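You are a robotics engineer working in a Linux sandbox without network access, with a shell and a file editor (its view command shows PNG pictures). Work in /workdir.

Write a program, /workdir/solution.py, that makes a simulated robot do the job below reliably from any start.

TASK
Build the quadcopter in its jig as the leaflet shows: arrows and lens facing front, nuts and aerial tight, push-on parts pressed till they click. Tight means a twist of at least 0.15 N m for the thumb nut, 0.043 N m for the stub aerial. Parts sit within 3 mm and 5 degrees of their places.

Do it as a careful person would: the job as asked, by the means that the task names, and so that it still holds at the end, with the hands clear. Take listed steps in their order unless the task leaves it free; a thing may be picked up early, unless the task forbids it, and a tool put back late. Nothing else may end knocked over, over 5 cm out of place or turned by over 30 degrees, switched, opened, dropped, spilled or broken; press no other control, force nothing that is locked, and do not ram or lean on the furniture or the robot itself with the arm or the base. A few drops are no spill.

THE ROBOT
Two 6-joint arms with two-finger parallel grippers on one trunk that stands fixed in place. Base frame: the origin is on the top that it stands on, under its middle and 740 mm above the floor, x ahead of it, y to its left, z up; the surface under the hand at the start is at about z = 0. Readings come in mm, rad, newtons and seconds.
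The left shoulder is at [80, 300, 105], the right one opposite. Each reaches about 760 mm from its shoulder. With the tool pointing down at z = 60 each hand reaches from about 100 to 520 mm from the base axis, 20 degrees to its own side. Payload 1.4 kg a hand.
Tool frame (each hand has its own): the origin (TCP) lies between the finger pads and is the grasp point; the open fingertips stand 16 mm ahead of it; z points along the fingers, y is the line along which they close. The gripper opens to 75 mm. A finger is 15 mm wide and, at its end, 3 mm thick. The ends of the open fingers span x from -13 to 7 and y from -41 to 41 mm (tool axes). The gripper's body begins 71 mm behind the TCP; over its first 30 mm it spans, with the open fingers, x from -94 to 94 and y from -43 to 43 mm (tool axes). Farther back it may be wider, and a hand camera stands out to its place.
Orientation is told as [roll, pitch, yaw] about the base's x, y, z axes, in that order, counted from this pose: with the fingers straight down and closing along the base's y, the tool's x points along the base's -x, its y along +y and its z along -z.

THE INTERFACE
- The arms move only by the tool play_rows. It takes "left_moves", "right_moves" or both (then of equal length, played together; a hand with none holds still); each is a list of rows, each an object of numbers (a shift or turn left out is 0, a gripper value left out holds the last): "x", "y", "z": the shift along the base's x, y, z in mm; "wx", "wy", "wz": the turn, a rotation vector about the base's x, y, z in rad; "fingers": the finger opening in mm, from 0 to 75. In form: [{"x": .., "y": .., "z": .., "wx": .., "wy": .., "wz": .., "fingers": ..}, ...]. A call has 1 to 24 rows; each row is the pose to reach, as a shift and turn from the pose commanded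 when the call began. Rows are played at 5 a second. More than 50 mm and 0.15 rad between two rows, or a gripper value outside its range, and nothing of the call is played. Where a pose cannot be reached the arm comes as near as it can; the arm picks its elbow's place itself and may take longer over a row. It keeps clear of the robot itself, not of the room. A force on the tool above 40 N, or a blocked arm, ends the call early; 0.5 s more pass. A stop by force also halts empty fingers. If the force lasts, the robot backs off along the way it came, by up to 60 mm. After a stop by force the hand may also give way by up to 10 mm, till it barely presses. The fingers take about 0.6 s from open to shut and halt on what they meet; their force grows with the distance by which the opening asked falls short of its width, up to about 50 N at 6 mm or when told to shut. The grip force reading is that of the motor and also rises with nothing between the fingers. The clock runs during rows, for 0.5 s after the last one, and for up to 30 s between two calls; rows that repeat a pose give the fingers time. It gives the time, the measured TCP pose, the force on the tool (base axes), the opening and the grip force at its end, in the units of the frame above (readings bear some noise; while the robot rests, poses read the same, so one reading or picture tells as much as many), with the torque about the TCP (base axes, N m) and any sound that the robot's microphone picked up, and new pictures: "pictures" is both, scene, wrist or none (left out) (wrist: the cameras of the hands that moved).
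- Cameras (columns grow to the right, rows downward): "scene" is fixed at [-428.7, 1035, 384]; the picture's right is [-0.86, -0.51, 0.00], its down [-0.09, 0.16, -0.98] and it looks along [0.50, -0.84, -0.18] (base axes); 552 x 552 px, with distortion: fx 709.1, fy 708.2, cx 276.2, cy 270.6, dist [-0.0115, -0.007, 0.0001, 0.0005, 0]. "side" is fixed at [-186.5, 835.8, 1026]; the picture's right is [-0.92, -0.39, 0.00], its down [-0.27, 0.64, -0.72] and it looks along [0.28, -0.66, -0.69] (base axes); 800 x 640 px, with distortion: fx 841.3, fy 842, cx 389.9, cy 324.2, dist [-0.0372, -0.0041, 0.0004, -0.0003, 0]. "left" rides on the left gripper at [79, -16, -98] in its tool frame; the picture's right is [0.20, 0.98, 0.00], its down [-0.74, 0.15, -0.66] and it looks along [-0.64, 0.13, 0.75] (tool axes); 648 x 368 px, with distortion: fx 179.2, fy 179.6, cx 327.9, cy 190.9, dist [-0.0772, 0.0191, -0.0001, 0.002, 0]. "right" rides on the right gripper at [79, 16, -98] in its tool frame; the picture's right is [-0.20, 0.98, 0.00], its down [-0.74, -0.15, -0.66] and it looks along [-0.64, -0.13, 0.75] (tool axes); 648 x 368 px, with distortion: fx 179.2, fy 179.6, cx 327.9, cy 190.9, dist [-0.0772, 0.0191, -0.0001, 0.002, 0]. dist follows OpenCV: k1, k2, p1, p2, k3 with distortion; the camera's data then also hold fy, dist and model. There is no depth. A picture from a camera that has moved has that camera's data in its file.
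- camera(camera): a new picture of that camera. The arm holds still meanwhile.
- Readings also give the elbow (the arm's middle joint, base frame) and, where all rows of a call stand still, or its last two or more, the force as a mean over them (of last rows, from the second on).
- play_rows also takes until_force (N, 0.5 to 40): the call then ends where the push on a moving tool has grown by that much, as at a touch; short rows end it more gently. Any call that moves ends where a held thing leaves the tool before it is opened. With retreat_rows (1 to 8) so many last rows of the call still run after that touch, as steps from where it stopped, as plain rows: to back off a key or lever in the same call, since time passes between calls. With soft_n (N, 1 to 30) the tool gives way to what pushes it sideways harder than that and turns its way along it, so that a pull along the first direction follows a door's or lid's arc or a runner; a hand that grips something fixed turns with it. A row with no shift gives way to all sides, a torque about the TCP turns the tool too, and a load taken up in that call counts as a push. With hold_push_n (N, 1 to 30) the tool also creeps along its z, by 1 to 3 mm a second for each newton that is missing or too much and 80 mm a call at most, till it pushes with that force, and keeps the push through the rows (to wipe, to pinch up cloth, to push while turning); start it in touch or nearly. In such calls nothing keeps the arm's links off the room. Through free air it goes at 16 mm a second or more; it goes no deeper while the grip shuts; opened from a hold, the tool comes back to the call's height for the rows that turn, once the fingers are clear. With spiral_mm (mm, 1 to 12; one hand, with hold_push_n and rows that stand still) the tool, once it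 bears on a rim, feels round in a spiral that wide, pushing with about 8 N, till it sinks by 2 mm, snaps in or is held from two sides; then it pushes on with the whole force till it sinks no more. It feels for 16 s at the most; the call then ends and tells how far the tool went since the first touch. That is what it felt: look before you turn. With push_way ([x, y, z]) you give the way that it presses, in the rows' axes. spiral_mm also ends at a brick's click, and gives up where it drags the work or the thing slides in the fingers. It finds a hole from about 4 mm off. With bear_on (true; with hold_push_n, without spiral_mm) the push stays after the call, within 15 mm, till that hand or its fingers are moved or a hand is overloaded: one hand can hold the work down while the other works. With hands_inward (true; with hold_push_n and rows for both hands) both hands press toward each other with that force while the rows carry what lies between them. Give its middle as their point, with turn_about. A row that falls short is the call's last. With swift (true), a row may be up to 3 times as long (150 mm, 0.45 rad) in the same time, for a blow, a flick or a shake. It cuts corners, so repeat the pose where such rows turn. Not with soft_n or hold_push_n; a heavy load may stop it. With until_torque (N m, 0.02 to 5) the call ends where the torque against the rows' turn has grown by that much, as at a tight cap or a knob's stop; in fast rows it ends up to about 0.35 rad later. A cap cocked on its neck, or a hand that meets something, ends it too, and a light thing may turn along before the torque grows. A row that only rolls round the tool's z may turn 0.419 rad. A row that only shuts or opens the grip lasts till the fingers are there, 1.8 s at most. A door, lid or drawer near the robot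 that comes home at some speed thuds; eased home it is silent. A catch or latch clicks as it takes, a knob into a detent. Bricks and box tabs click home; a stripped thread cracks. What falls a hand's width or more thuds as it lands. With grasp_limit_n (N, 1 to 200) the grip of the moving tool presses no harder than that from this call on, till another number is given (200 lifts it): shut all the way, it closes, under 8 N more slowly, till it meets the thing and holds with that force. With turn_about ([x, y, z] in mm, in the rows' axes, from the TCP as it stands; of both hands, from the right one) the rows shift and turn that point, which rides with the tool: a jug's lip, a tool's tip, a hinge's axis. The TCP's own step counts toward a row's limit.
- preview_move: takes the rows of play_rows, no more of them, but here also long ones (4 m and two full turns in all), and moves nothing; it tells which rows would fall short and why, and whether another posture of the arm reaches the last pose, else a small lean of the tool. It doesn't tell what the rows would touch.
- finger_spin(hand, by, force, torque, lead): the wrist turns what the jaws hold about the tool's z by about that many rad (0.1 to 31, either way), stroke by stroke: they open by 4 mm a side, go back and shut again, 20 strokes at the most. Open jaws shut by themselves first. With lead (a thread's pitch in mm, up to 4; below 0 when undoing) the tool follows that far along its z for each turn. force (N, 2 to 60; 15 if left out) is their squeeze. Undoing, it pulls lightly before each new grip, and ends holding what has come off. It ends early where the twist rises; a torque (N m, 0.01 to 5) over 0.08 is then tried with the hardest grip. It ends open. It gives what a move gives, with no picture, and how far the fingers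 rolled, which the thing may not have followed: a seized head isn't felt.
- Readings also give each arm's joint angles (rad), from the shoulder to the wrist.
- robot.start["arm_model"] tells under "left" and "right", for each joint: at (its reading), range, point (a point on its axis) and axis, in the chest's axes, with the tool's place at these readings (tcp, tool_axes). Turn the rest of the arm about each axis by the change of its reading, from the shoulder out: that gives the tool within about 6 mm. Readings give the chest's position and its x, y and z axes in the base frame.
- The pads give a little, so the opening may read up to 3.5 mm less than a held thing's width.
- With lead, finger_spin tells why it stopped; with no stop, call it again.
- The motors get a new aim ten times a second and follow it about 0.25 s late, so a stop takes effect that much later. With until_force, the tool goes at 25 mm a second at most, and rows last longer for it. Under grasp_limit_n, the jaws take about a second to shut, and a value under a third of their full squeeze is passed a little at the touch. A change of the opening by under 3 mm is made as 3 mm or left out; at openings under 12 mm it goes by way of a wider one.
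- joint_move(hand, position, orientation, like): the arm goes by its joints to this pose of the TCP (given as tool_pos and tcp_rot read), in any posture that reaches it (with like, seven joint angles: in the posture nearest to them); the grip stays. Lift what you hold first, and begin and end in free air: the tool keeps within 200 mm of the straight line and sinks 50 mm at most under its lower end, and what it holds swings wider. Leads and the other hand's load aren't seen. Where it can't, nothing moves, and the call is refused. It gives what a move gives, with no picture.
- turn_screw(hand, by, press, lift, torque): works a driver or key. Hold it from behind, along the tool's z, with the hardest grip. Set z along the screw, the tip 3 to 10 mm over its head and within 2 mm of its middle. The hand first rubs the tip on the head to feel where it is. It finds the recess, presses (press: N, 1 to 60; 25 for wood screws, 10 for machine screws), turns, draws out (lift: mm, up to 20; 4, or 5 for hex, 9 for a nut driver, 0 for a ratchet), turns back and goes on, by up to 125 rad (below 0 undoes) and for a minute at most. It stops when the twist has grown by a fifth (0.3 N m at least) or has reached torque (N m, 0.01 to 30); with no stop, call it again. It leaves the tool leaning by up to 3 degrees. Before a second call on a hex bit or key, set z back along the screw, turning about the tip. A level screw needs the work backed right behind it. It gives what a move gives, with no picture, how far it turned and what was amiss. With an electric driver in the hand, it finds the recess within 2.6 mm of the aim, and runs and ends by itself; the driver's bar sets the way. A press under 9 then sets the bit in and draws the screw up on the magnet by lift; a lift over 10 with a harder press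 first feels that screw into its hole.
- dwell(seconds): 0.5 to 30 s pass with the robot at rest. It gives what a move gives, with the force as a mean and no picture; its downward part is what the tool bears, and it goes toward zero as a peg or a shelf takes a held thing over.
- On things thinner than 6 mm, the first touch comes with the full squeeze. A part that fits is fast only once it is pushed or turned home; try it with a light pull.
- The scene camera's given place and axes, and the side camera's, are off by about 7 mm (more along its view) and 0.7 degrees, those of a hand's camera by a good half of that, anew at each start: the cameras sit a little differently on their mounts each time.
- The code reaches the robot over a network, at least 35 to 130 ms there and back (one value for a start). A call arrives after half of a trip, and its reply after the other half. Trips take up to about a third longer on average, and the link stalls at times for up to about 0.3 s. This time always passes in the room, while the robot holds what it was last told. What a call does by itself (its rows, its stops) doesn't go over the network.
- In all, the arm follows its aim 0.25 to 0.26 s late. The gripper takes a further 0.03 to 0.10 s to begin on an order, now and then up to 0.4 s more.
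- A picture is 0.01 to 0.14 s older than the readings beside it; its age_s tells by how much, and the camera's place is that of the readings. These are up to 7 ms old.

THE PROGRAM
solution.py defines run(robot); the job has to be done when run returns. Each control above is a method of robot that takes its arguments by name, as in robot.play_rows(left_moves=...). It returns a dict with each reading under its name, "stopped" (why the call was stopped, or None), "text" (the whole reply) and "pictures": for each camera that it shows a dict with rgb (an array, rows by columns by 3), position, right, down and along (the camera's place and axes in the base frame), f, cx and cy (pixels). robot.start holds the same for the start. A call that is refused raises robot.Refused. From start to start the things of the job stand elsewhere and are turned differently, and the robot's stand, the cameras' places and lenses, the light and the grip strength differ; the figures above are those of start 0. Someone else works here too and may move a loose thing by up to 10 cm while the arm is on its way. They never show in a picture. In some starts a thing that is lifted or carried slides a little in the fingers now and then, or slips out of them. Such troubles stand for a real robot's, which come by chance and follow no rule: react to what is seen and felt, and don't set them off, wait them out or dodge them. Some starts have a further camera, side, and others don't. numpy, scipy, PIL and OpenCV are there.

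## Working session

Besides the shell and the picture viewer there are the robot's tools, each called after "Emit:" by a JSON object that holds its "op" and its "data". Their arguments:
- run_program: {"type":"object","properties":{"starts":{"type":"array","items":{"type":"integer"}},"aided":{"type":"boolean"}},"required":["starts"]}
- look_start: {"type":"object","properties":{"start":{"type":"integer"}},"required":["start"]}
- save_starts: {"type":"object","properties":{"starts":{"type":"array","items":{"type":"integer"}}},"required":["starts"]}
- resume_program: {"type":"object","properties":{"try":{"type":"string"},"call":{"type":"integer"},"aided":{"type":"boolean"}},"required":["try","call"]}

Start 0 reads:
time_s: 0.0
left_tool_pos: [398.6, 297.0, 109.8]
left_tcp_rot: [-0.005, 0.014, 0.002]
left_force: [-0.8, -0.1, -0.2]
left_torque: [-0.02, -0.03, 0.02]
left_finger_gap: 74.9
left_finger_force: 0.1
left_joint angles: [0.007, 0.447, 0.0, 1.34, 1.37, 1.566, 0.007]
left_elbow: [193.9, 299.0, 342.9]
right_tool_pos: [398.8, -297.1, 119.3]
right_tcp_rot: [0.003, 0.03, -0.003]
right_force: [0.1, -0.7, 1.5]
right_torque: [0.0, -0.01, 0.01]
right_finger_gap: 74.9
right_finger_force: 0.2
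right_joint angles: [0.005, 0.466, 0.0, 1.278, 1.428, 1.567, 0.009]
right_elbow: [198.1, -299.0, 340.9]
chest position: [-0.0, 0.0, 105.0]
chest axes: [[1.0, 0.0, 0.0], [0.0, 1.0, 0.0], [0.0, 0.0, 1.0]]
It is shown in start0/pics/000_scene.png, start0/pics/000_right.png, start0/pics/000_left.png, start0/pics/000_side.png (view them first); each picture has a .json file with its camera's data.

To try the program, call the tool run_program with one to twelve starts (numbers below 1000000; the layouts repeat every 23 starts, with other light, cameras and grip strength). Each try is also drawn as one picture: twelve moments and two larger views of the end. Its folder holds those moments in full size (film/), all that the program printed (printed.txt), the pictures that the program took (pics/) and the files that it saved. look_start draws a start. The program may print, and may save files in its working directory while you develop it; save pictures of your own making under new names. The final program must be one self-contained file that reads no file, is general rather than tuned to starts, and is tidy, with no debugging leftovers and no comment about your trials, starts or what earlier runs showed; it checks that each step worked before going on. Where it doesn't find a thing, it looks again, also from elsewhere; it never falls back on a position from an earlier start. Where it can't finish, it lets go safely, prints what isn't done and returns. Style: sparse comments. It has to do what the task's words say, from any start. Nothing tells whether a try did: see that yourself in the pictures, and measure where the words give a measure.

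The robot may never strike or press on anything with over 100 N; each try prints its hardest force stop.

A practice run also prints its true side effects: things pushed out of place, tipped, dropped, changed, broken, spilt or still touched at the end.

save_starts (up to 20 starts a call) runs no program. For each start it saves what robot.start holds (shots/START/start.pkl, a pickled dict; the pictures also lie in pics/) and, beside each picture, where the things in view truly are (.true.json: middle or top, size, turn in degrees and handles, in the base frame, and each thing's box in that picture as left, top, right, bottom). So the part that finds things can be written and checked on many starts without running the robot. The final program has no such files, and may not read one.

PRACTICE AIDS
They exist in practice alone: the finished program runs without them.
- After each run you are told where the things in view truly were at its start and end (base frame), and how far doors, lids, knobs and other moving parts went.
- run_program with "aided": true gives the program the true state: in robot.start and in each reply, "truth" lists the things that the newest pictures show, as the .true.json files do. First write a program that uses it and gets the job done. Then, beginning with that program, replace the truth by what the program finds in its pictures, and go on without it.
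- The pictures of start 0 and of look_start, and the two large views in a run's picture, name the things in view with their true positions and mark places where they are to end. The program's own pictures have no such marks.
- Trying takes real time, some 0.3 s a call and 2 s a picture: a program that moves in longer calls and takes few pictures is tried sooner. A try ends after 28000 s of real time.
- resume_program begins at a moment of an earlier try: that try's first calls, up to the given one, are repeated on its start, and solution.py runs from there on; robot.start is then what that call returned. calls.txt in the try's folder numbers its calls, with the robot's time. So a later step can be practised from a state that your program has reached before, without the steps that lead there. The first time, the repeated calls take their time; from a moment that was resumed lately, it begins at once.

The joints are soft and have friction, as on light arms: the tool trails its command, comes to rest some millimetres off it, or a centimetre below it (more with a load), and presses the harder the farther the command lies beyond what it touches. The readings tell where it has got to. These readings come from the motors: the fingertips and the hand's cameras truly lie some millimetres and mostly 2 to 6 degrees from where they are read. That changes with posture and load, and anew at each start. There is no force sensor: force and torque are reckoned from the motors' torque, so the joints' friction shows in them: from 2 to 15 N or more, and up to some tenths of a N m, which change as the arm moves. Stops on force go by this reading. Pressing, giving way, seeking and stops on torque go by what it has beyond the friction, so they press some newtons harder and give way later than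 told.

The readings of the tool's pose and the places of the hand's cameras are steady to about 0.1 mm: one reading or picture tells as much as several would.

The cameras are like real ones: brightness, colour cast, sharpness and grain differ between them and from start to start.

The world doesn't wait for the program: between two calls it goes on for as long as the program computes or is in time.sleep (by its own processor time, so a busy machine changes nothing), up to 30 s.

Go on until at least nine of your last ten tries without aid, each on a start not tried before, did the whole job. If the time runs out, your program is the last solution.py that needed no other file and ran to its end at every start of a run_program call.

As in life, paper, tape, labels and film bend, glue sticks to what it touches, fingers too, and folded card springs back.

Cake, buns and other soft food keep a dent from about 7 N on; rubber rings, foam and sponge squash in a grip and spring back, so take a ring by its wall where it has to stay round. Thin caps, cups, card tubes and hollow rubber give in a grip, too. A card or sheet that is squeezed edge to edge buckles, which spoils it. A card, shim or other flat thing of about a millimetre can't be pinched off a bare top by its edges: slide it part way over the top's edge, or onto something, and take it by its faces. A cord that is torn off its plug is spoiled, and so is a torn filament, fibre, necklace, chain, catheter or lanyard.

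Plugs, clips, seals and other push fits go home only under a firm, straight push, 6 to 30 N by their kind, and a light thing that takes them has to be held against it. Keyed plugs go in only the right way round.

```bash
cd /workdir; ls -laR . | head -50; nproc; free -g; python3 -c "import cv2, numpy, scipy; print(cv2.__version__, numpy.__version__, scipy.__version__)"; pip list 2>/dev/null | head -60
```

```text
.:
total 16
drwxr-xr-x  4 agent agent 4096 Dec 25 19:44 .
drwxr-xr-x 22 root  root  4096 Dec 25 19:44 ..
drwxr-xr-x  2 agent agent 4096 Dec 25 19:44 pics
drwxr-xr-x  3 agent agent 4096 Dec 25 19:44 start0

./pics:
total 8
drwxr-xr-x 2 agent agent 4096 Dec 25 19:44 .
drwxr-xr-x 4 agent agent 4096 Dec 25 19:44 ..

./start0:
total 12
drwxr-xr-x 3 agent agent 4096 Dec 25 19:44 .
drwxr-xr-x 4 agent agent 4096 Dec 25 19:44 ..
drwxr-xr-x 2 agent agent 4096 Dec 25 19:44 pics

./start0/pics:
total 1824
drwxr-xr-x 2 agent agent   4096 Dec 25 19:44 .
drwxr-xr-x 3 agent agent   4096 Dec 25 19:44 ..
-rw-r--r-- 1 agent agent    272 Jan  1  1970 000_left.json
-rw-r--r-- 1 agent agent 349591 Jan  1  1970 000_left.png
-rw-r--r-- 1 agent agent    274 Jan  1  1970 000_right.json
-rw-r--r-- 1 agent agent 290971 Jan  1  1970 000_right.png
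-rw-r--r-- 1 agent agent    276 Jan  1  1970 000_scene.json
-rw-r--r-- 1 agent agent 405421 Jan  1  1970 000_scene.png
-rw-r--r-- 1 agent agent    277 Jan  1  1970 000_side.json
-rw-r--r-- 1 agent agent 786950 Jan  1  1970 000_side.png
2
               total        used        free      shared  buff/cache   available
Mem:               3           0           3           0           0           3
Swap:              0           0           0
4.12.0 2.3.5 1.16.1
```

View /workdir/start0/pics/000_scene.png

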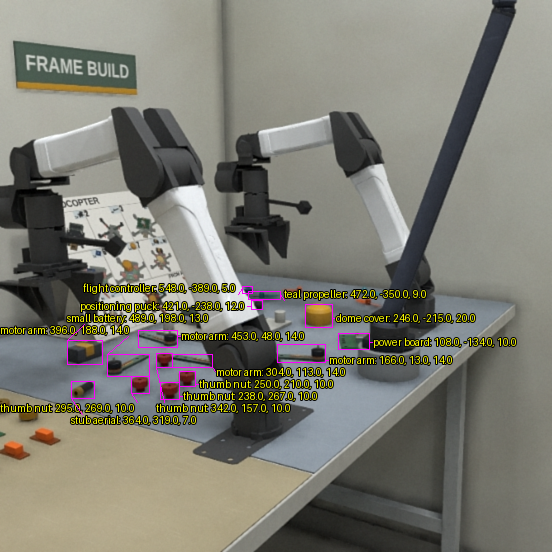

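View /workdir/start0/pics/000_side.png

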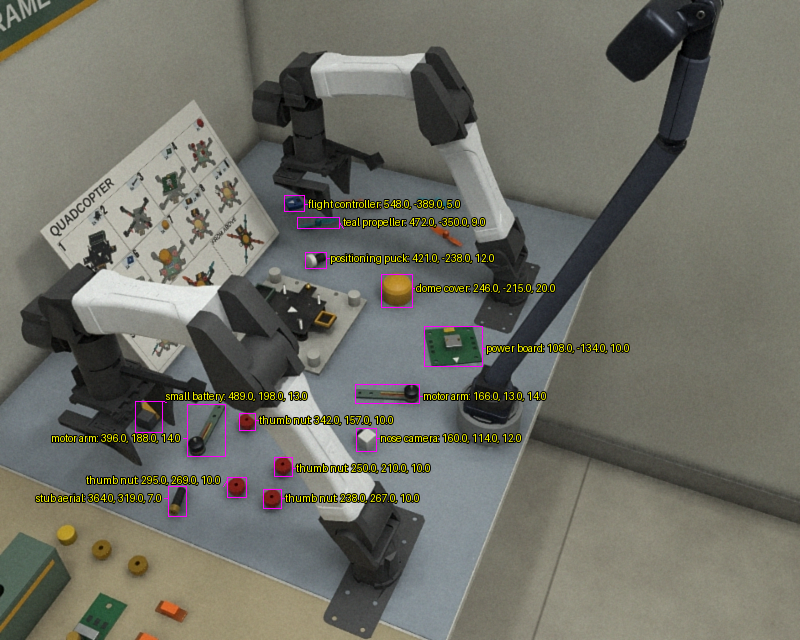

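View /workdir/start0/pics/000_left.png

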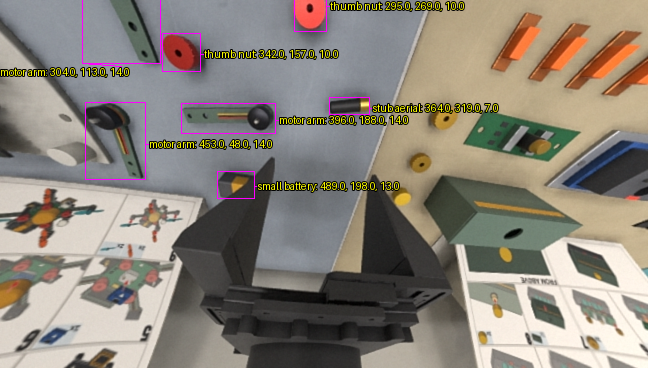

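View /workdir/start0/pics/000_right.png

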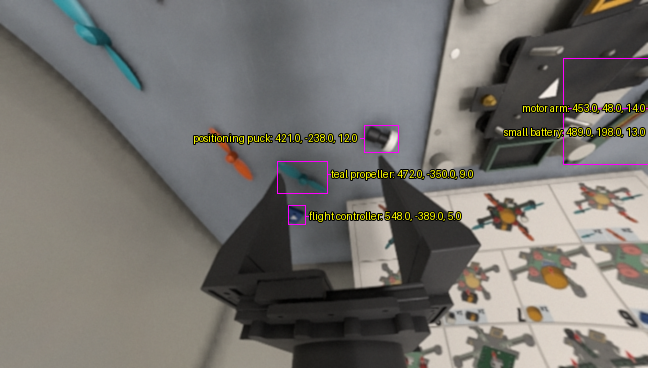

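Emit:
{"op": "save_starts", "data": {"starts": [0,1,2,3,4,5,6,7,8,9,10,11,12,13,14,15,16,17,18,19]}}

```text
shots/0: start.pkl, pics/000_scene.true.json, pics/000_right.true.json, pics/000_left.true.json, pics/000_side.true.json
shots/1: start.pkl, pics/000_scene.true.json, pics/000_right.true.json, pics/000_left.true.json, pics/000_side.true.json
shots/2: start.pkl, pics/000_scene.true.json, pics/000_right.true.json, pics/000_left.true.json, pics/000_side.true.json
shots/3: start.pkl, pics/000_scene.true.json, pics/000_right.true.json, pics/000_left.true.json, pics/000_side.true.json
shots/4: start.pkl, pics/000_scene.true.json, pics/000_right.true.json, pics/000_left.true.json, pics/000_side.true.json
shots/5: start.pkl, pics/000_scene.true.json, pics/000_right.true.json, pics/000_left.true.json, pics/000_side.true.json
shots/6: start.pkl, pics/000_scene.true.json, pics/000_right.true.json, pics/000_left.true.json, pics/000_side.true.json
shots/7: start.pkl, pics/000_scene.true.json, pics/000_right.true.json, pics/000_left.true.json, pics/000_side.true.json
shots/8: start.pkl, pics/000_scene.true.json, pics/000_right.true.json, pics/000_left.true.json, pics/000_side.true.json
shots/9: start.pkl, pics/000_scene.true.json, pics/000_right.true.json, pics/000_left.true.json, pics/000_side.true.json
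shots/10: start.pkl, pics/000_scene.true.json, pics/000_right.true.json, pics/000_left.true.json, pics/000_side.true.json
shots/11: start.pkl, pics/000_scene.true.json, pics/000_right.true.json, pics/000_left.true.json, pics/000_side.true.json
shots/12: start.pkl, pics/000_scene.true.json, pics/000_right.true.json, pics/000_left.true.json, pics/000_side.true.json
shots/13: start.pkl, pics/000_scene.true.json, pics/000_right.true.json, pics/000_left.true.json, pics/000_side.true.json
shots/14: start.pkl, pics/000_scene.true.json, pics/000_right.true.json, pics/000_left.true.json, pics/000_side.true.json
shots/15: start.pkl, pics/000_scene.true.json, pics/000_right.true.json, pics/000_left.true.json, pics/000_side.true.json
shots/16: start.pkl, pics/000_scene.true.json, pics/000_right.true.json, pics/000_left.true.json, pics/000_side.true.json
shots/17: start.pkl, pics/000_scene.true.json, pics/000_right.true.json, pics/000_left.true.json, pics/000_side.true.json
shots/18: start.pkl, pics/000_scene.true.json, pics/000_right.true.json, pics/000_left.true.json, pics/000_side.true.json
shots/19: start.pkl, pics/000_scene.true.json, pics/000_right.true.json, pics/000_left.true.json, pics/000_side.true.json
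```

```bash
cd /workdir; cat start0/pics/*.json; echo; python3 --version; python3 -m pip list 2>/dev/null; python3 -c "
import pkgutil
print([m.name for m in pkgutil.iter_modules() if 'site-packages' in str(m.module_finder) or 'dist-packages' in str(m.module_finder)])"; which gcc g++ cc
```

```text
{"position": [321.5, 280.3, 209.4], "right": [-0.205, 0.9788, -0.0013], "down": [0.748, 0.1575, 0.6447], "along": [0.6312, 0.1312, -0.7645], "f": 179.2, "cx": 327.9, "cy": 190.9, "fy": 179.6, "dist": [-0.0772, 0.0191, -0.0001, 0.002, 0], "model": "radial", "age_s": 0.095}{"position": [322.9, -281.2, 219.5], "right": [0.2046, 0.9788, -0.0026], "down": [0.7582, -0.1568, 0.6329], "along": [0.6192, -0.1314, -0.7742], "f": 179.2, "cx": 327.9, "cy": 190.9, "fy": 179.6, "dist": [-0.0772, 0.0191, -0.0001, 0.002, 0], "model": "radial", "age_s": 0.1}{"position": [-428.7, 1035.0, 384.0], "right": [-0.8591, -0.5119, 0.0], "down": [-0.0932, 0.1564, -0.9833], "along": [0.5033, -0.8447, -0.1821], "f": 709.1, "cx": 276.2, "cy": 270.6, "fy": 708.2, "dist": [-0.0115, -0.007, 0.0001, 0.0005, 0], "model": "radial", "age_s": 0.104}{"position": [-186.5, 835.8, 1026.0], "right": [-0.9198, -0.3923, 0.0], "down": [-0.2721, 0.638, -0.7203], "along": [0.2826, -0.6626, -0.6936], "f": 841.3, "cx": 389.9, "cy": 324.2, "fy": 842.0, "dist": [-0.0372, -0.0041, 0.0004, -0.0003, 0], "model": "radial", "age_s": 0.123}
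Python 3.13.15
['OpenGL', 'PIL', 'absl', 'etils', 'fsspec', 'glfw', 'importlib_resources', 'mujoco', 'numpy', 'scipy', 'typing_extensions', 'zipp']which: no gcc in (/usr/local/sbin:/usr/local/bin:/usr/sbin:/usr/bin:/sbin:/bin)
which: no g++ in (/usr/local/sbin:/usr/local/bin:/usr/sbin:/usr/bin:/sbin:/bin)
which: no cc in (/usr/local/sbin:/usr/local/bin:/usr/sbin:/usr/bin:/sbin:/bin)
```

```bash
cd /workdir; ls shots/0 shots/0/pics; for f in shots/0/pics/000_side.true.json; do cat $f; done; echo; python3 -c "
import pickle
d=pickle.load(open('shots/0/start.pkl','rb'))
for k,v in d.items():
    if k=='pictures':
        for c,p in v.items(): print(c,{a:(b if a!='rgb' else b.shape) for a,b in p.items()})
    else: print(k,':',v)
"
```

```text
shots/0:
pics
start.pkl

shots/0/pics:
000_left.json
000_left.png
000_left.true.json
000_right.json
000_right.png
000_right.true.json
000_scene.json
000_scene.png
000_scene.true.json
000_side.json
000_side.png
000_side.true.json
{"time_s": 0.0, "things": [{"name": "motor arm", "centre": [304.0, 113.0, 14.0], "size": [102.0, 25.0, 28.0], "yaw": -177.0, "tilt": 0, "foot_top_z": [0.0, 28.0]}, {"name": "motor arm", "centre": [166.0, 13.0, 14.0], "size": [102.0, 25.0, 28.0], "yaw": -161.0, "tilt": 0, "foot_top_z": [0.0, 28.0], "box": [355, 384, 419, 403]}, {"name": "motor arm", "centre": [453.0, 48.0, 14.0], "size": [102.0, 25.0, 28.0], "yaw": 169.0, "tilt": 0, "foot_top_z": [0.0, 28.0]}, {"name": "motor arm", "centre": [396.0, 188.0, 14.0], "size": [102.0, 25.0, 28.0], "yaw": 98.0, "tilt": 0, "foot_top_z": [0.0, 28.0], "box": [187, 404, 225, 456]}, {"name": "power board", "centre": [108.0, -134.0, 10.0], "size": [86.0, 86.0, 19.0], "yaw": -150.0, "tilt": 0, "foot_top_z": [0.0, 19.0], "box": [424, 326, 482, 366]}, {"name": "small battery",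 "centre": [489.0, 198.0, 13.0], "size": [56.0, 29.0, 26.0], "yaw": 88.0, "tilt": 0, "foot_top_z": [0.0, 26.0], "box": [135, 401, 162, 432]}, {"name": "thumb nut", "centre": [342.0, 157.0, 10.0], "size": [25.0, 25.0, 19.0], "yaw": -91.0, "tilt": 0, "foot_top_z": [0.0, 19.0], "box": [239, 413, 255, 430]}, {"name": "thumb nut", "centre": [250.0, 210.0, 10.0], "size": [25.0, 25.0, 19.0], "yaw": -90.0, "tilt": 0, "foot_top_z": [0.0, 19.0], "box": [274, 457, 292, 476]}, {"name": "thumb nut", "centre": [295.0, 269.0, 10.0], "size": [25.0, 25.0, 19.0], "yaw": -129.0, "tilt": 0, "foot_top_z": [0.0, 19.0], "box": [227, 477, 246, 497]}, {"name": "thumb nut", "centre": [238.0, 267.0, 10.0], "size": [25.0, 25.0, 19.0], "yaw": -121.0, "tilt": 0, "foot_top_z": [0.0, 19.0], "box": [263, 489, 281, 508]}, {"name": "flight controller", "centre": [548.0, -389.0, 5.0], "size": [32.0, 32.0, 9.0], "yaw": 136.0, "tilt": 0, "foot_top_z": [0.0, 9.0], "box": [284, 195, 304, 211]}, {"name": "dome cover", "centre": [246.0, -215.0, 20.0], "size": [55.0, 55.0, 40.0], "yaw": -71.0, "tilt": 0, "foot_top_z": [0.0, 40.0], "box": [381, 274, 412, 307]}, {"name": "nose camera", "centre": [160.0, 114.0, 12.0], "size": [22.0, 27.0, 24.0], "yaw": 71.0, "tilt": 0, "foot_top_z": [0.0, 24.0], "box": [356, 428, 376, 451]}, {"name": "stub aerial", "centre": [364.0, 319.0, 7.0], "size": [15.0, 15.0, 42.0], "yaw": -75.0, "tilt": 92, "foot_top_z": [-1.0, 15.0], "box": [168, 486, 186, 516]}, {"name": "positioning puck", "centre": [421.0, -238.0, 12.0], "size": [26.0, 26.0, 34.0], "yaw": -117.0, "tilt": 81, "foot_top_z": [-4.0, 27.0], "box": [305, 252, 326, 268]}, {"name": "teal propeller", "centre": [472.0, -350.0, 9.0], "size": [88.0, 15.0, 17.0], "yaw": -137.0, "tilt": 0, "foot_top_z": [0.0, 17.0], "box": [297, 217,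 339, 228]}]}
stopped : None
text : time_s: 0.0
left_tool_pos: [398.6, 297.0, 109.8]
left_tcp_rot: [-0.005, 0.014, 0.002]
left_force: [-0.8, -0.1, -0.2]
left_torque: [-0.02, -0.03, 0.02]
left_finger_gap: 74.9
left_finger_force: 0.1
left_joint angles: [0.007, 0.447, 0.0, 1.34, 1.37, 1.566, 0.007]
left_elbow: [193.9, 299.0, 342.9]
right_tool_pos: [398.8, -297.1, 119.3]
right_tcp_rot: [0.003, 0.03, -0.003]
right_force: [0.1, -0.7, 1.5]
right_torque: [0.0, -0.01, 0.01]
right_finger_gap: 74.9
right_finger_force: 0.2
right_joint angles: [0.005, 0.466, 0.0, 1.278, 1.428, 1.567, 0.009]
right_elbow: [198.1, -299.0, 340.9]
chest position: [-0.0, 0.0, 105.0]
chest axes: [[1.0, 0.0, 0.0], [0.0, 1.0, 0.0], [0.0, 0.0, 1.0]]
time_s : 0.0
left_tool_pos : [398.6, 297.0, 109.8]
left_tcp_rot : [-0.005, 0.014, 0.002]
left_force : [-0.8, -0.1, -0.2]
left_torque : [-0.02, -0.03, 0.02]
left_finger_gap : 74.9
left_finger_force : 0.1
left_joint angles : [0.007, 0.447, 0.0, 1.34, 1.37, 1.566, 0.007]
left_elbow : [193.9, 299.0, 342.9]
right_tool_pos : [398.8, -297.1, 119.3]
right_tcp_rot : [0.003, 0.03, -0.003]
right_force : [0.1, -0.7, 1.5]
right_torque : [0.0, -0.01, 0.01]
right_finger_gap : 74.9
right_finger_force : 0.2
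right_joint angles : [0.005, 0.466, 0.0, 1.278, 1.428, 1.567, 0.009]
right_elbow : [198.1, -299.0, 340.9]
chest position : [-0.0, 0.0, 105.0]
chest axes : [[1.0, 0.0, 0.0], [0.0, 1.0, 0.0], [0.0, 0.0, 1.0]]
scene {'position': array([-428.7, 1035. ,  384. ]), 'right': array([-0.8591, -0.5119,  0.    ]), 'down': array([-0.0932,  0.1564, -0.9833]), 'along': array([ 0.5033, -0.8447, -0.1821]), 'f': 709.1, 'cx': 276.2, 'cy': 270.6, 'fy': 708.2, 'dist': array([-0.0115, -0.007 ,  0.0001,  0.0005,  0.    ]), 'model': 'radial', 'age_s': 0.104, 'rgb': (552, 552, 3)}
right {'position': array([ 322.9, -281.2,  219.5]), 'right': array([ 0.2046,  0.9788, -0.0026]), 'down': array([ 0.7582, -0.1568,  0.6329]), 'along': array([ 0.6192, -0.1314, -0.7742]), 'f': 179.2, 'cx': 327.9, 'cy': 190.9, 'fy': 179.6, 'dist': array([-0.0772,  0.0191, -0.0001,  0.002 ,  0.    ]), 'model': 'radial', 'age_s': 0.1, 'rgb': (368, 648, 3)}
left {'position': array([321.5, 280.3, 209.4]), 'right': array([-0.205 ,  0.9788, -0.0013]), 'down': array([0.748 , 0.1575, 0.6447]), 'along': array([ 0.6312,  0.1312, -0.7645]), 'f': 179.2, 'cx': 327.9, 'cy': 190.9, 'fy': 179.6, 'dist': array([-0.0772,  0.0191, -0.0001,  0.002 ,  0.    ]), 'model': 'radial', 'age_s': 0.095, 'rgb': (368, 648, 3)}
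side {'position': array([-186.5,  835.8, 1026. ]), 'right': array([-0.9198, -0.3923,  0.    ]), 'down': array([-0.2721,  0.638 , -0.7203]), 'along': array([ 0.2826, -0.6626, -0.6936]), 'f': 841.3, 'cx': 389.9, 'cy': 324.2, 'fy': 842.0, 'dist': array([-0.0372, -0.0041,  0.0004, -0.0003,  0.    ]), 'model': 'radial', 'age_s': 0.123, 'rgb': (640, 800, 3)}
arm_model : {'left': {'at': [0.00646, 0.44593, 0.0, 1.33989, 1.36973, 1.56626, 0.0075], 'range': [[-2.58309, 3.01942], [-1.53589, 2.05949], [0.0, 0.0], [0.03491, 3.05433], [-1.53589, 1.53589], [0.03491, 3.10669], [-2.05949, 2.05949]], 'point': [[60.0, 300.0, -40.9], [80.0, 299.8, 0.0], [80.0, 299.8, 0.0], [193.9, 299.1, 238.2], [446.0, 297.5, 244.5], [484.5, 297.3, 170.0], [444.5, 297.4, 135.3]], 'axis': [[0.0, 0.0, -1.0], [0.0065, 1.0, 0.0], [0.0, 0.0, 0.0], [0.0065, 1.0, 0.0], [0.0065, 1.0, 0.0], [0.9999, -0.0065, -0.0141], [0.0141, 0.0044, 0.9999]], 'slides': [False, False, False, False, False, False, False], 'tcp': [398.7, 296.7, 4.9], 'tool_axes': [[-0.9999, -0.001, 0.0141], [-0.001, 1.0, -0.0044], [-0.0141, -0.0044, -0.9999]]}, 'right': {'at': [0.00576, 0.46513, 0.0, 1.27828, 1.4282, 1.56678, 0.00855], 'range': [[-2.58309, 3.01942], [-1.53589, 2.05949], [0.0, 0.0], [0.03491, 3.05433], [-1.53589, 1.53589], [0.03491, 3.10669], [-2.05949, 2.05949]], 'point': [[60.0, -300.0, -40.9], [80.0, -299.9, 0.0], [80.0, -299.9, 0.0], [198.4, -299.2, 236.0], [450.1, -297.8, 253.0], [487.3, -297.6, 177.9], [446.8, -297.7, 143.8]], 'axis': [[0.0, 0.0, 1.0], [-0.0057, 1.0, 0.0], [0.0, 0.0, 0.0], [-0.0057, 1.0, 0.0], [-0.0057, 1.0, 0.0], [-0.9995, -0.0057, 0.03], [-0.0301, 0.0039, -0.9995]], 'slides': [False, False, False, False, False, False, False], 'tcp': [398.9, -297.0, 14.2], 'tool_axes': [[-0.9995, 0.0028, 0.0301], [0.0029, 1.0,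 0.0038], [-0.0301, 0.0039, -0.9995]]}}
```

Emit:
{"op": "save_starts", "data": {"starts": [20,21,22,23,24,25]}}

```text
shots/20: start.pkl, pics/000_scene.true.json, pics/000_right.true.json, pics/000_left.true.json, pics/000_side.true.json
shots/21: start.pkl, pics/000_scene.true.json, pics/000_right.true.json, pics/000_left.true.json, pics/000_side.true.json
shots/22: start.pkl, pics/000_scene.true.json, pics/000_right.true.json, pics/000_left.true.json, pics/000_side.true.json
shots/23: start.pkl, pics/000_scene.true.json, pics/000_right.true.json, pics/000_left.true.json, pics/000_side.true.json
shots/24: start.pkl, pics/000_scene.true.json, pics/000_right.true.json, pics/000_left.true.json, pics/000_side.true.json
shots/25: start.pkl, pics/000_scene.true.json, pics/000_right.true.json, pics/000_left.true.json, pics/000_side.true.json
```

```bash
cd /workdir; python3 -c "
import json,glob,os
for s in range(26):
    seen={}
    cams=[]
    for f in sorted(glob.glob(f'shots/{s}/pics/*.true.json')):
        cams.append(os.path.basename(f)[4:-10])
        d=json.load(open(f))
        for t in d['things']:
            seen[(t['name'],tuple(t['centre']))]=t
    print('START',s,cams)
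    if s<3:
      for k,t in sorted(seen.items()):
        print('   ',{a:b for a,b in t.items() if a!='box'})
    else:
      print('   ', [(k[0][:9],int(k[1][0]),int(k[1][1]),t['tilt']) for k,t in sorted(seen.items())])
"
python3 -c "
from PIL import Image
im=Image.open('/workdir/shots/0/pics/000_side.png').crop((20,80,420,400)).resize((1600,1280),Image.LANCZOS); im.save('/workdir/pics/a.png')"
```

```text
START 0 ['left', 'right', 'scene', 'side']
    {'name': 'dome cover', 'centre': [246.0, -215.0, 20.0], 'size': [55.0, 55.0, 40.0], 'yaw': -71.0, 'tilt': 0, 'foot_top_z': [0.0, 40.0]}
    {'name': 'flight controller', 'centre': [548.0, -389.0, 5.0], 'size': [32.0, 32.0, 9.0], 'yaw': 136.0, 'tilt': 0, 'foot_top_z': [0.0, 9.0]}
    {'name': 'motor arm', 'centre': [166.0, 13.0, 14.0], 'size': [102.0, 25.0, 28.0], 'yaw': -161.0, 'tilt': 0, 'foot_top_z': [0.0, 28.0]}
    {'name': 'motor arm', 'centre': [304.0, 113.0, 14.0], 'size': [102.0, 25.0, 28.0], 'yaw': -177.0, 'tilt': 0, 'foot_top_z': [0.0, 28.0]}
    {'name': 'motor arm', 'centre': [396.0, 188.0, 14.0], 'size': [102.0, 25.0, 28.0], 'yaw': 98.0, 'tilt': 0, 'foot_top_z': [0.0, 28.0]}
    {'name': 'motor arm', 'centre': [453.0, 48.0, 14.0], 'size': [102.0, 25.0, 28.0], 'yaw': 169.0, 'tilt': 0, 'foot_top_z': [0.0, 28.0]}
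    {'name': 'nose camera', 'centre': [160.0, 114.0, 12.0], 'size': [22.0, 27.0, 24.0], 'yaw': 71.0, 'tilt': 0, 'foot_top_z': [0.0, 24.0]}
    {'name': 'positioning puck', 'centre': [421.0, -238.0, 12.0], 'size': [26.0, 26.0, 34.0], 'yaw': -117.0, 'tilt': 81, 'foot_top_z': [-4.0, 27.0]}
    {'name': 'power board', 'centre': [108.0, -134.0, 10.0], 'size': [86.0, 86.0, 19.0], 'yaw': -150.0, 'tilt': 0, 'foot_top_z': [0.0, 19.0]}
    {'name': 'small battery', 'centre': [489.0, 198.0, 13.0], 'size': [56.0, 29.0, 26.0], 'yaw': 88.0, 'tilt': 0, 'foot_top_z': [0.0, 26.0]}
    {'name': 'stub aerial', 'centre': [364.0, 319.0, 7.0], 'size': [15.0, 15.0, 42.0], 'yaw': -75.0, 'tilt': 92, 'foot_top_z': [-1.0, 15.0]}
    {'name': 'teal propeller', 'centre': [472.0, -350.0, 9.0], 'size': [88.0, 15.0, 17.0], 'yaw': -137.0, 'tilt': 0, 'foot_top_z': [0.0, 17.0]}
    {'name': 'thumb nut', 'centre': [238.0, 267.0, 10.0], 'size': [25.0, 25.0, 19.0], 'yaw': -121.0, 'tilt': 0, 'foot_top_z': [0.0, 19.0]}
    {'name': 'thumb nut', 'centre': [250.0, 210.0, 10.0], 'size': [25.0, 25.0, 19.0], 'yaw': -90.0, 'tilt': 0, 'foot_top_z': [0.0, 19.0]}
    {'name': 'thumb nut', 'centre': [295.0, 269.0, 10.0], 'size': [25.0, 25.0, 19.0], 'yaw': -129.0, 'tilt': 0, 'foot_top_z': [0.0, 19.0]}
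    {'name': 'thumb nut', 'centre': [342.0, 157.0, 10.0], 'size': [25.0, 25.0, 19.0], 'yaw': -91.0, 'tilt': 0, 'foot_top_z': [0.0, 19.0]}
START 1 ['left', 'right', 'scene', 'side']
    {'name': 'dome cover', 'centre': [620.0, -245.0, 20.0], 'size': [55.0, 55.0, 40.0], 'yaw': -177.0, 'tilt': 0, 'foot_top_z': [0.0, 40.0]}
    {'name': 'flight controller', 'centre': [232.0, -259.0, 5.0], 'size': [32.0, 32.0, 9.0], 'yaw': 54.0, 'tilt': 0, 'foot_top_z': [0.0, 9.0]}
    {'name': 'motor arm', 'centre': [208.0, 124.0, 14.0], 'size': [102.0, 25.0, 28.0], 'yaw': 154.0, 'tilt': 0, 'foot_top_z': [0.0, 28.0]}
    {'name': 'motor arm', 'centre': [236.0, -12.0, 14.0], 'size': [102.0, 25.0, 28.0], 'yaw': -106.0, 'tilt': 0, 'foot_top_z': [0.0, 28.0]}
    {'name': 'motor arm', 'centre': [333.0, 321.0, 14.0], 'size': [102.0, 25.0, 28.0], 'yaw': 145.0, 'tilt': 0, 'foot_top_z': [0.0, 28.0]}
    {'name': 'motor arm', 'centre': [382.0, 220.0, 14.0], 'size': [102.0, 25.0, 28.0], 'yaw': -14.0, 'tilt': 0, 'foot_top_z': [0.0, 28.0]}
    {'name': 'nose camera', 'centre': [610.0, 368.0, 12.0], 'size': [22.0, 27.0, 24.0], 'yaw': 178.0, 'tilt': 0, 'foot_top_z': [0.0, 24.0]}
    {'name': 'positioning puck', 'centre': [302.0, -226.0, 12.0], 'size': [26.0, 26.0, 34.0], 'yaw': -26.0, 'tilt': 81, 'foot_top_z': [-4.0, 27.0]}
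    {'name': 'power board', 'centre': [333.0, -106.0, 10.0], 'size': [86.0, 86.0, 19.0], 'yaw': -91.0, 'tilt': 0, 'foot_top_z': [0.0, 19.0]}
    {'name': 'small battery', 'centre': [116.0, 391.0, 13.0], 'size': [56.0, 29.0, 26.0], 'yaw': -82.0, 'tilt': 0, 'foot_top_z': [0.0, 26.0]}
    {'name': 'stub aerial', 'centre': [428.0, 509.0, 21.0], 'size': [15.0, 15.0, 42.0], 'yaw': -118.0, 'tilt': 0, 'foot_top_z': [0.0, 42.0]}
    {'name': 'teal propeller', 'centre': [141.0, -91.0, 9.0], 'size': [88.0, 15.0, 17.0], 'yaw': 129.0, 'tilt': 0, 'foot_top_z': [0.0, 17.0]}
    {'name': 'thumb nut', 'centre': [181.0, 483.0, 10.0], 'size': [25.0, 25.0, 19.0], 'yaw': -85.0, 'tilt': 0, 'foot_top_z': [0.0, 19.0]}
    {'name': 'thumb nut', 'centre': [235.0, 354.0, 10.0], 'size': [25.0, 25.0, 19.0], 'yaw': -125.0, 'tilt': 0, 'foot_top_z': [0.0, 19.0]}
    {'name': 'thumb nut', 'centre': [337.0, 451.0, 10.0], 'size': [25.0, 25.0, 19.0], 'yaw': -168.0, 'tilt': 0, 'foot_top_z': [0.0, 19.0]}
    {'name': 'thumb nut', 'centre': [457.0, 442.0, 10.0], 'size': [25.0, 25.0, 19.0], 'yaw': -105.0, 'tilt': 0, 'foot_top_z': [0.0, 19.0]}
START 2 ['left', 'right', 'scene', 'side']
    {'name': 'dome cover', 'centre': [280.0, -362.0, 20.0], 'size': [55.0, 55.0, 40.0], 'yaw': -136.0, 'tilt': 0, 'foot_top_z': [0.0, 40.0]}
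    {'name': 'flight controller', 'centre': [201.0, 18.0, 5.0], 'size': [32.0, 32.0, 9.0], 'yaw': 48.0, 'tilt': 0, 'foot_top_z': [0.0, 9.0]}
    {'name': 'motor arm', 'centre': [234.0, 320.0, 14.0], 'size': [102.0, 25.0, 28.0], 'yaw': 80.0, 'tilt': 0, 'foot_top_z': [0.0, 28.0]}
    {'name': 'motor arm', 'centre': [340.0, 332.0, 14.0], 'size': [102.0, 25.0, 28.0], 'yaw': -82.0, 'tilt': 0, 'foot_top_z': [0.0, 28.0]}
    {'name': 'motor arm', 'centre': [386.0, 210.0, 14.0], 'size': [102.0, 25.0, 28.0], 'yaw': -167.0, 'tilt': 0, 'foot_top_z': [0.0, 28.0]}
    {'name': 'motor arm', 'centre': [460.0, 300.0, 14.0], 'size': [102.0, 25.0, 28.0], 'yaw': -62.0, 'tilt': 0, 'foot_top_z': [0.0, 28.0]}
    {'name': 'nose camera', 'centre': [479.0, 400.0, 12.0], 'size': [22.0, 27.0, 24.0], 'yaw': 145.0, 'tilt': 0, 'foot_top_z': [0.0, 24.0]}
    {'name': 'positioning puck', 'centre': [343.0, -112.0, 12.0], 'size': [26.0, 26.0, 34.0], 'yaw': -175.0, 'tilt': 81, 'foot_top_z': [-4.0, 27.0]}
    {'name': 'power board', 'centre': [226.0, -120.0, 10.0], 'size': [86.0, 86.0, 19.0], 'yaw': 44.0, 'tilt': 0, 'foot_top_z': [0.0, 19.0]}
    {'name': 'small battery', 'centre': [166.0, 398.0, 13.0], 'size': [56.0, 29.0, 26.0], 'yaw': 51.0, 'tilt': 0, 'foot_top_z': [0.0, 26.0]}
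    {'name': 'stub aerial', 'centre': [433.0, 460.0, 21.0], 'size': [15.0, 15.0, 42.0], 'yaw': -92.0, 'tilt': 0, 'foot_top_z': [0.0, 42.0]}
    {'name': 'teal propeller', 'centre': [210.0, 108.0, 9.0], 'size': [88.0, 15.0, 17.0], 'yaw': 105.0, 'tilt': 0, 'foot_top_z': [0.0, 17.0]}
    {'name': 'thumb nut', 'centre': [257.0, 421.0, 10.0], 'size': [25.0, 25.0, 19.0], 'yaw': -65.0, 'tilt': 0, 'foot_top_z': [0.0, 19.0]}
    {'name': 'thumb nut', 'centre': [262.0, 485.0, 10.0], 'size': [25.0, 25.0, 19.0], 'yaw': -63.0, 'tilt': 0, 'foot_top_z': [0.0, 19.0]}
    {'name': 'thumb nut', 'centre': [335.0, 497.0, 10.0], 'size': [25.0, 25.0, 19.0], 'yaw': -96.0, 'tilt': 0, 'foot_top_z': [0.0, 19.0]}
    {'name': 'thumb nut', 'centre': [388.0, 401.0, 10.0], 'size': [25.0, 25.0, 19.0], 'yaw': -86.0, 'tilt': 0, 'foot_top_z': [0.0, 19.0]}
START 3 ['left', 'right', 'scene', 'side']
    [('dome cove', 283, -336, 0), ('flight co', 154, -351, 0), ('motor arm', 87, 46, 0), ('motor arm', 162, 415, 0), ('motor arm', 171, 277, 0), ('motor arm', 396, 164, 0), ('nose came', 412, 307, 0), ('positioni', 127, -40, 81), ('power boa', 262, -173, 0), ('small bat', 294, 238, 0), ('stub aeri', 392, 464, 92), ('teal prop', 57, -137, 0), ('thumb nut', 226, 240, 0), ('thumb nut', 250, 446, 0), ('thumb nut', 268, 357, 0), ('thumb nut', 328, 377, 0)]
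START 4 ['left', 'right', 'scene', 'side']
    [('dome cove', 380, -388, 0), ('flight co', 249, -68, 0), ('motor arm', 202, 23, 0), ('motor arm', 317, 288, 0), ('motor arm', 371, 174, 0), ('motor arm', 542, 320, 0), ('nose came', 507, 459, 0), ('positioni', 392, -145, 81), ('power boa', 217, -205, 0), ('small bat', 244, 178, 0), ('stub aeri', 371, 454, 0), ('teal prop', 280, -431, 0), ('thumb nut', 136, 398, 0), ('thumb nut', 191, 323, 0), ('thumb nut', 318, 414, 0), ('thumb nut', 403, 357, 0)]
START 5 ['left', 'right', 'scene', 'side']
    [('dome cove', 271, -496, 0), ('flight co', 161, -412, 0), ('motor arm', 313, 150, 0), ('motor arm', 402, 65, 0), ('motor arm', 533, 328, 0), ('nose came', 485, 66, 0), ('orange pr', 330, -201, 0), ('positioni', 185, -84, 81), ('power boa', 399, -321, 0), ('stub aeri', 278, 220, 92), ('teal prop', 423, -448, 0), ('teal prop', 514, -369, 0), ('thumb nut', 239, 353, 0), ('thumb nut', 343, 218, 0), ('thumb nut', 350, 312, 0), ('thumb nut', 425, 209, 0)]
START 6 ['left', 'right', 'scene', 'side']
    [('dome cove', 275, -335, 0), ('flight co', 409, -202, 0), ('motor arm', 213, 114, 0), ('motor arm', 426, 205, 0), ('motor arm', 539, 256, 0), ('motor arm', 560, 380, 0), ('nose came', 356, 183, 0), ('positioni', 388, -149, 81), ('power boa', 142, -169, 0), ('small bat', 152, 222, 0), ('stub aeri', 263, 310, 92), ('teal prop', 226, -82, 0), ('thumb nut', 270, 376, 0), ('thumb nut', 292, 443, 0), ('thumb nut', 352, 272, 0), ('thumb nut', 363, 324, 0)]
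START 7 ['left', 'right', 'scene', 'side']
    [('dome cove', 364, -388, 0), ('flight co', 433, -225, 0), ('motor arm', 206, 24, 0), ('motor arm', 262, 167, 0), ('motor arm', 435, 348, 0), ('motor arm', 472, 216, 0), ('nose came', 496, 443, 0), ('orange pr', 432, -413, 0), ('positioni', 207, -78, 81), ('power boa', 300, -224, 0), ('stub aeri', 250, 430, 92), ('teal prop', 124, -169, 0), ('thumb nut', 135, 313, 0), ('thumb nut', 207, 331, 0), ('thumb nut', 306, 436, 0), ('thumb nut', 321, 303, 0)]
START 8 ['left', 'right', 'scene', 'side']
    [('dome cove', 580, -340, 0), ('flight co', 380, -400, 0), ('motor arm', 173, -28, 0), ('motor arm', 439, 394, 0), ('motor arm', 440, 214, 0), ('motor arm', 445, 101, 0), ('nose came', 589, 274, 0), ('orange pr', 293, -420, 0), ('positioni', 438, -174, 81), ('power boa', 304, -212, 0), ('small bat', 277, 229, 0), ('stub aeri', 529, 341, 92), ('teal prop', 349, -305, 0), ('thumb nut', 216, 280, 0), ('thumb nut', 220, 374, 0), ('thumb nut', 354, 290, 0)]
START 9 ['left', 'right', 'scene', 'side']
    [('dome cove', 169, -321, 0), ('flight co', 396, -269, 0), ('motor arm', 164, 255, 0), ('motor arm', 239, 231, 0), ('motor arm', 355, 265, 0), ('motor arm', 659, 396, 0), ('nose came', 71, 454, 0), ('positioni', 454, -366, 81), ('power boa', 172, 59, 0), ('small bat', 432, 362, 0), ('stub aeri', 357, 352, 0), ('teal prop', 232, -56, 0), ('thumb nut', 267, 318, 0), ('thumb nut', 268, 454, 0), ('thumb nut', 271, 404, 0), ('thumb nut', 407, 427, 0)]
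START 10 ['left', 'right', 'scene', 'side']
    [('dome cove', 154, -402, 0), ('flight co', 221, -24, 0), ('motor arm', 253, 78, 0), ('motor arm', 385, 185, 0), ('motor arm', 451, 108, 0), ('motor arm', 521, 250, 0), ('nose came', 473, 184, 0), ('positioni', 391, -248, 81), ('power boa', 289, -299, 0), ('small bat', 190, 327, 0), ('stub aeri', 418, 331, 0), ('teal prop', 506, -413, 0), ('thumb nut', 158, 186, 0), ('thumb nut', 180, 235, 0), ('thumb nut', 264, 227, 0), ('thumb nut', 347, 258, 0)]
START 11 ['left', 'right', 'scene', 'side']
    [('dome cove', 352, -386, 0), ('flight co', 649, -477, 0), ('motor arm', 141, 250, 0), ('motor arm', 210, 119, 0), ('motor arm', 354, 135, 0), ('motor arm', 524, 270, 0), ('nose came', 352, 355, 0), ('positioni', 463, -371, 81), ('power boa', 339, -258, 0), ('small bat', 419, 269, 0), ('stub aeri', 425, 360, 92), ('teal prop', 159, -64, 0), ('thumb nut', 244, 349, 0), ('thumb nut', 257, 221, 0), ('thumb nut', 306, 290, 0), ('thumb nut', 351, 243, 0)]
START 12 ['left', 'right', 'scene', 'side']
    [('dome cove', 176, -325, 0), ('flight co', 496, -300, 0), ('motor arm', 183, 367, 0), ('motor arm', 223, 209, 0), ('motor arm', 325, 213, 0), ('motor arm', 471, 177, 0), ('nose came', 631, 300, 0), ('positioni', 299, -185, 81), ('power boa', 193, 14, 0), ('small bat', 480, 300, 0), ('stub aeri', 485, 454, 0), ('teal prop', 246, -125, 0), ('thumb nut', 163, 248, 0), ('thumb nut', 265, 374, 0), ('thumb nut', 347, 454, 0), ('thumb nut', 411, 358, 0)]
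START 13 ['left', 'right', 'scene', 'side']
    [('dome cove', 284, -246, 0), ('flight co', 220, -525, 0), ('motor arm', 276, 121, 0), ('motor arm', 394, 123, 0), ('motor arm', 461, 88, 0), ('motor arm', 603, 293, 0), ('nose came', 502, 290, 0), ('positioni', 271, -334, 81), ('power boa', 140, -168, 0), ('small bat', 462, 212, 0), ('stub aeri', 365, 267, 0), ('teal prop', 442, -236, 0), ('thumb nut', 224, 265, 0), ('thumb nut', 243, 213, 0), ('thumb nut', 274, 365, 0), ('thumb nut', 362, 363, 0)]
START 14 ['left', 'right', 'scene', 'side']
    [('dome cove', 244, -400, 0), ('flight co', 314, -267, 0), ('motor arm', 117, 163, 0), ('motor arm', 266, 214, 0), ('motor arm', 365, 202, 0), ('motor arm', 617, 355, 0), ('nose came', 416, 157, 0), ('positioni', 328, -173, 81), ('power boa', 567, -397, 0), ('small bat', 395, 351, 0), ('stub aeri', 518, 362, 0), ('teal prop', 411, -244, 0), ('thumb nut', 208, 383, 0), ('thumb nut', 253, 386, 0), ('thumb nut', 274, 447, 0), ('thumb nut', 311, 308, 0)]
START 15 ['left', 'right', 'scene', 'side']
    [('dome cove', 127, -156, 0), ('flight co', 257, -173, 0), ('motor arm', 118, 418, 0), ('motor arm', 139, 176, 0), ('motor arm', 447, 211, 0), ('motor arm', 568, 310, 0), ('nose came', 559, 446, 0), ('positioni', 407, -101, 81), ('power boa', 485, -305, 0), ('small bat', 482, 383, 0), ('stub aeri', 380, 444, 0), ('teal prop', 181, 19, 0), ('thumb nut', 200, 383, 0), ('thumb nut', 283, 424, 0), ('thumb nut', 295, 275, 0), ('thumb nut', 369, 223, 0)]
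START 16 ['left', 'right', 'scene', 'side']
    [('dome cove', 224, -339, 0), ('flight co', 472, -248, 0), ('motor arm', 184, 88, 0), ('motor arm', 212, 322, 0), ('motor arm', 380, 316, 0), ('motor arm', 445, 236, 0), ('nose came', 177, 478, 0), ('positioni', 345, -222, 81), ('power boa', 215, -20, 0), ('small bat', 454, 486, 0), ('stub aeri', 493, 390, 92), ('teal prop', 472, -389, 0), ('thumb nut', 180, 427, 0), ('thumb nut', 271, 321, 0), ('thumb nut', 284, 511, 0), ('thumb nut', 385, 411, 0)]
START 17 ['left', 'right', 'scene', 'side']
    [('dome cove', 271, -499, 0), ('flight co', 573, -379, 0), ('motor arm', 124, -42, 0), ('motor arm', 218, -133, 0), ('motor arm', 231, 30, 0), ('motor arm', 404, 135, 0), ('orange pr', 448, -220, 0), ('positioni', 451, -417, 81), ('power boa', 305, -260, 0), ('small bat', 117, 148, 0), ('stub aeri', 459, 282, 0), ('teal prop', 319, -398, 0), ('thumb nut', 188, 232, 0), ('thumb nut', 248, 326, 0), ('thumb nut', 273, 272, 0), ('thumb nut', 372, 217, 0)]
START 18 ['left', 'right', 'scene', 'side']
    [('dome cove', 155, -398, 0), ('flight co', 283, -425, 0), ('motor arm', 185, -60, 0), ('motor arm', 193, 158, 0), ('motor arm', 354, 166, 0), ('motor arm', 416, 99, 0), ('nose came', 527, 324, 0), ('positioni', 367, -201, 79), ('power boa', 652, -407, 0), ('small bat', 436, 230, 0), ('stub aeri', 297, 253, 92), ('teal prop', 364, -461, 0), ('thumb nut', 214, 227, 0), ('thumb nut', 279, 164, 0), ('thumb nut', 292, 308, 0), ('thumb nut', 441, 305, 0)]
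START 19 ['left', 'right', 'scene', 'side']
    [('dome cove', 185, -162, 0), ('flight co', 495, -459, 0), ('motor arm', 123, 427, 0), ('motor arm', 165, 276, 0), ('motor arm', 270, 179, 0), ('motor arm', 401, 233, 0), ('nose came', 298, 449, 0), ('positioni', 384, -308, 81), ('power boa', 140, 130, 0), ('small bat', 363, 333, 0), ('stub aeri', 449, 421, 0), ('teal prop', 196, -366, 0), ('thumb nut', 209, 420, 0), ('thumb nut', 217, 358, 0), ('thumb nut', 256, 307, 0), ('thumb nut', 295, 385, 0)]
START 20 ['left', 'right', 'scene', 'side']
    [('dome cove', 245, -461, 0), ('flight co', 313, -216, 0), ('motor arm', 141, 218, 0), ('motor arm', 236, -70, 0), ('motor arm', 356, 86, 0), ('motor arm', 471, 178, 0), ('nose came', 253, 95, 0), ('positioni', 393, -456, 81), ('power boa', 100, -61, 0), ('small bat', 638, 203, 0), ('stub aeri', 377, 302, 0), ('teal prop', 398, -258, 0), ('thumb nut', 250, 144, 0), ('thumb nut', 278, 311, 0), ('thumb nut', 316, 238, 0), ('thumb nut', 321, 162, 0)]
START 21 ['left', 'right', 'scene', 'side']
    [('dome cove', 318, -402, 0), ('flight co', 246, -36, 0), ('motor arm', 165, 10, 0), ('motor arm', 254, 304, 0), ('motor arm', 406, 305, 0), ('motor arm', 556, 380, 0), ('nose came', 347, 267, 0), ('positioni', 348, -300, 81), ('power boa', 235, -196, 0), ('small bat', 322, 169, 0), ('stub aeri', 356, 425, 0), ('teal prop', 421, -220, 0), ('thumb nut', 196, 359, 0), ('thumb nut', 211, 424, 0), ('thumb nut', 245, 362, 0), ('thumb nut', 275, 247, 0)]
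START 22 ['left', 'right', 'scene', 'side']
    [('dome cove', 268, -278, 0), ('flight co', 170, -431, 0), ('motor arm', 95, 59, 0), ('motor arm', 190, 205, 0), ('motor arm', 270, 77, 0), ('motor arm', 491, 218, 0), ('nose came', 430, 336, 0), ('positioni', 399, -251, 81), ('power boa', 148, -60, 0), ('small bat', 371, 140, 0), ('stub aeri', 408, 235, 0), ('teal prop', 130, -474, 0), ('thumb nut', 260, 269, 0), ('thumb nut', 284, 201, 0), ('thumb nut', 285, 349, 0), ('thumb nut', 337, 242, 0)]
START 23 ['left', 'right', 'scene', 'side']
    [('dome cove', 246, -215, 0), ('flight co', 548, -389, 0), ('motor arm', 166, 13, 0), ('motor arm', 304, 113, 0), ('motor arm', 396, 188, 0), ('motor arm', 453, 48, 0), ('nose came', 160, 114, 0), ('positioni', 421, -238, 81), ('power boa', 108, -134, 0), ('small bat', 489, 198, 0), ('stub aeri', 364, 319, 92), ('teal prop', 472, -350, 0), ('thumb nut', 238, 267, 0), ('thumb nut', 250, 210, 0), ('thumb nut', 295, 269, 0), ('thumb nut', 342, 157, 0)]
START 24 ['left', 'right', 'scene', 'side']
    [('dome cove', 620, -245, 0), ('flight co', 232, -259, 0), ('motor arm', 208, 124, 0), ('motor arm', 236, -12, 0), ('motor arm', 333, 321, 0), ('motor arm', 382, 220, 0), ('nose came', 610, 368, 0), ('positioni', 302, -226, 81), ('power boa', 333, -106, 0), ('small bat', 116, 391, 0), ('stub aeri', 428, 509, 0), ('teal prop', 141, -91, 0), ('thumb nut', 181, 483, 0), ('thumb nut', 235, 354, 0), ('thumb nut', 337, 451, 0), ('thumb nut', 457, 442, 0)]
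START 25 ['left', 'right', 'scene', 'side']
    [('dome cove', 280, -362, 0), ('flight co', 201, 18, 0), ('motor arm', 234, 320, 0), ('motor arm', 340, 332, 0), ('motor arm', 386, 210, 0), ('motor arm', 460, 300, 0), ('nose came', 479, 400, 0), ('positioni', 343, -112, 81), ('power boa', 226, -120, 0), ('small bat', 166, 398, 0), ('stub aeri', 433, 460, 0), ('teal prop', 210, 108, 0), ('thumb nut', 257, 421, 0), ('thumb nut', 262, 485, 0), ('thumb nut', 335, 497, 0), ('thumb nut', 388, 401, 0)]
```

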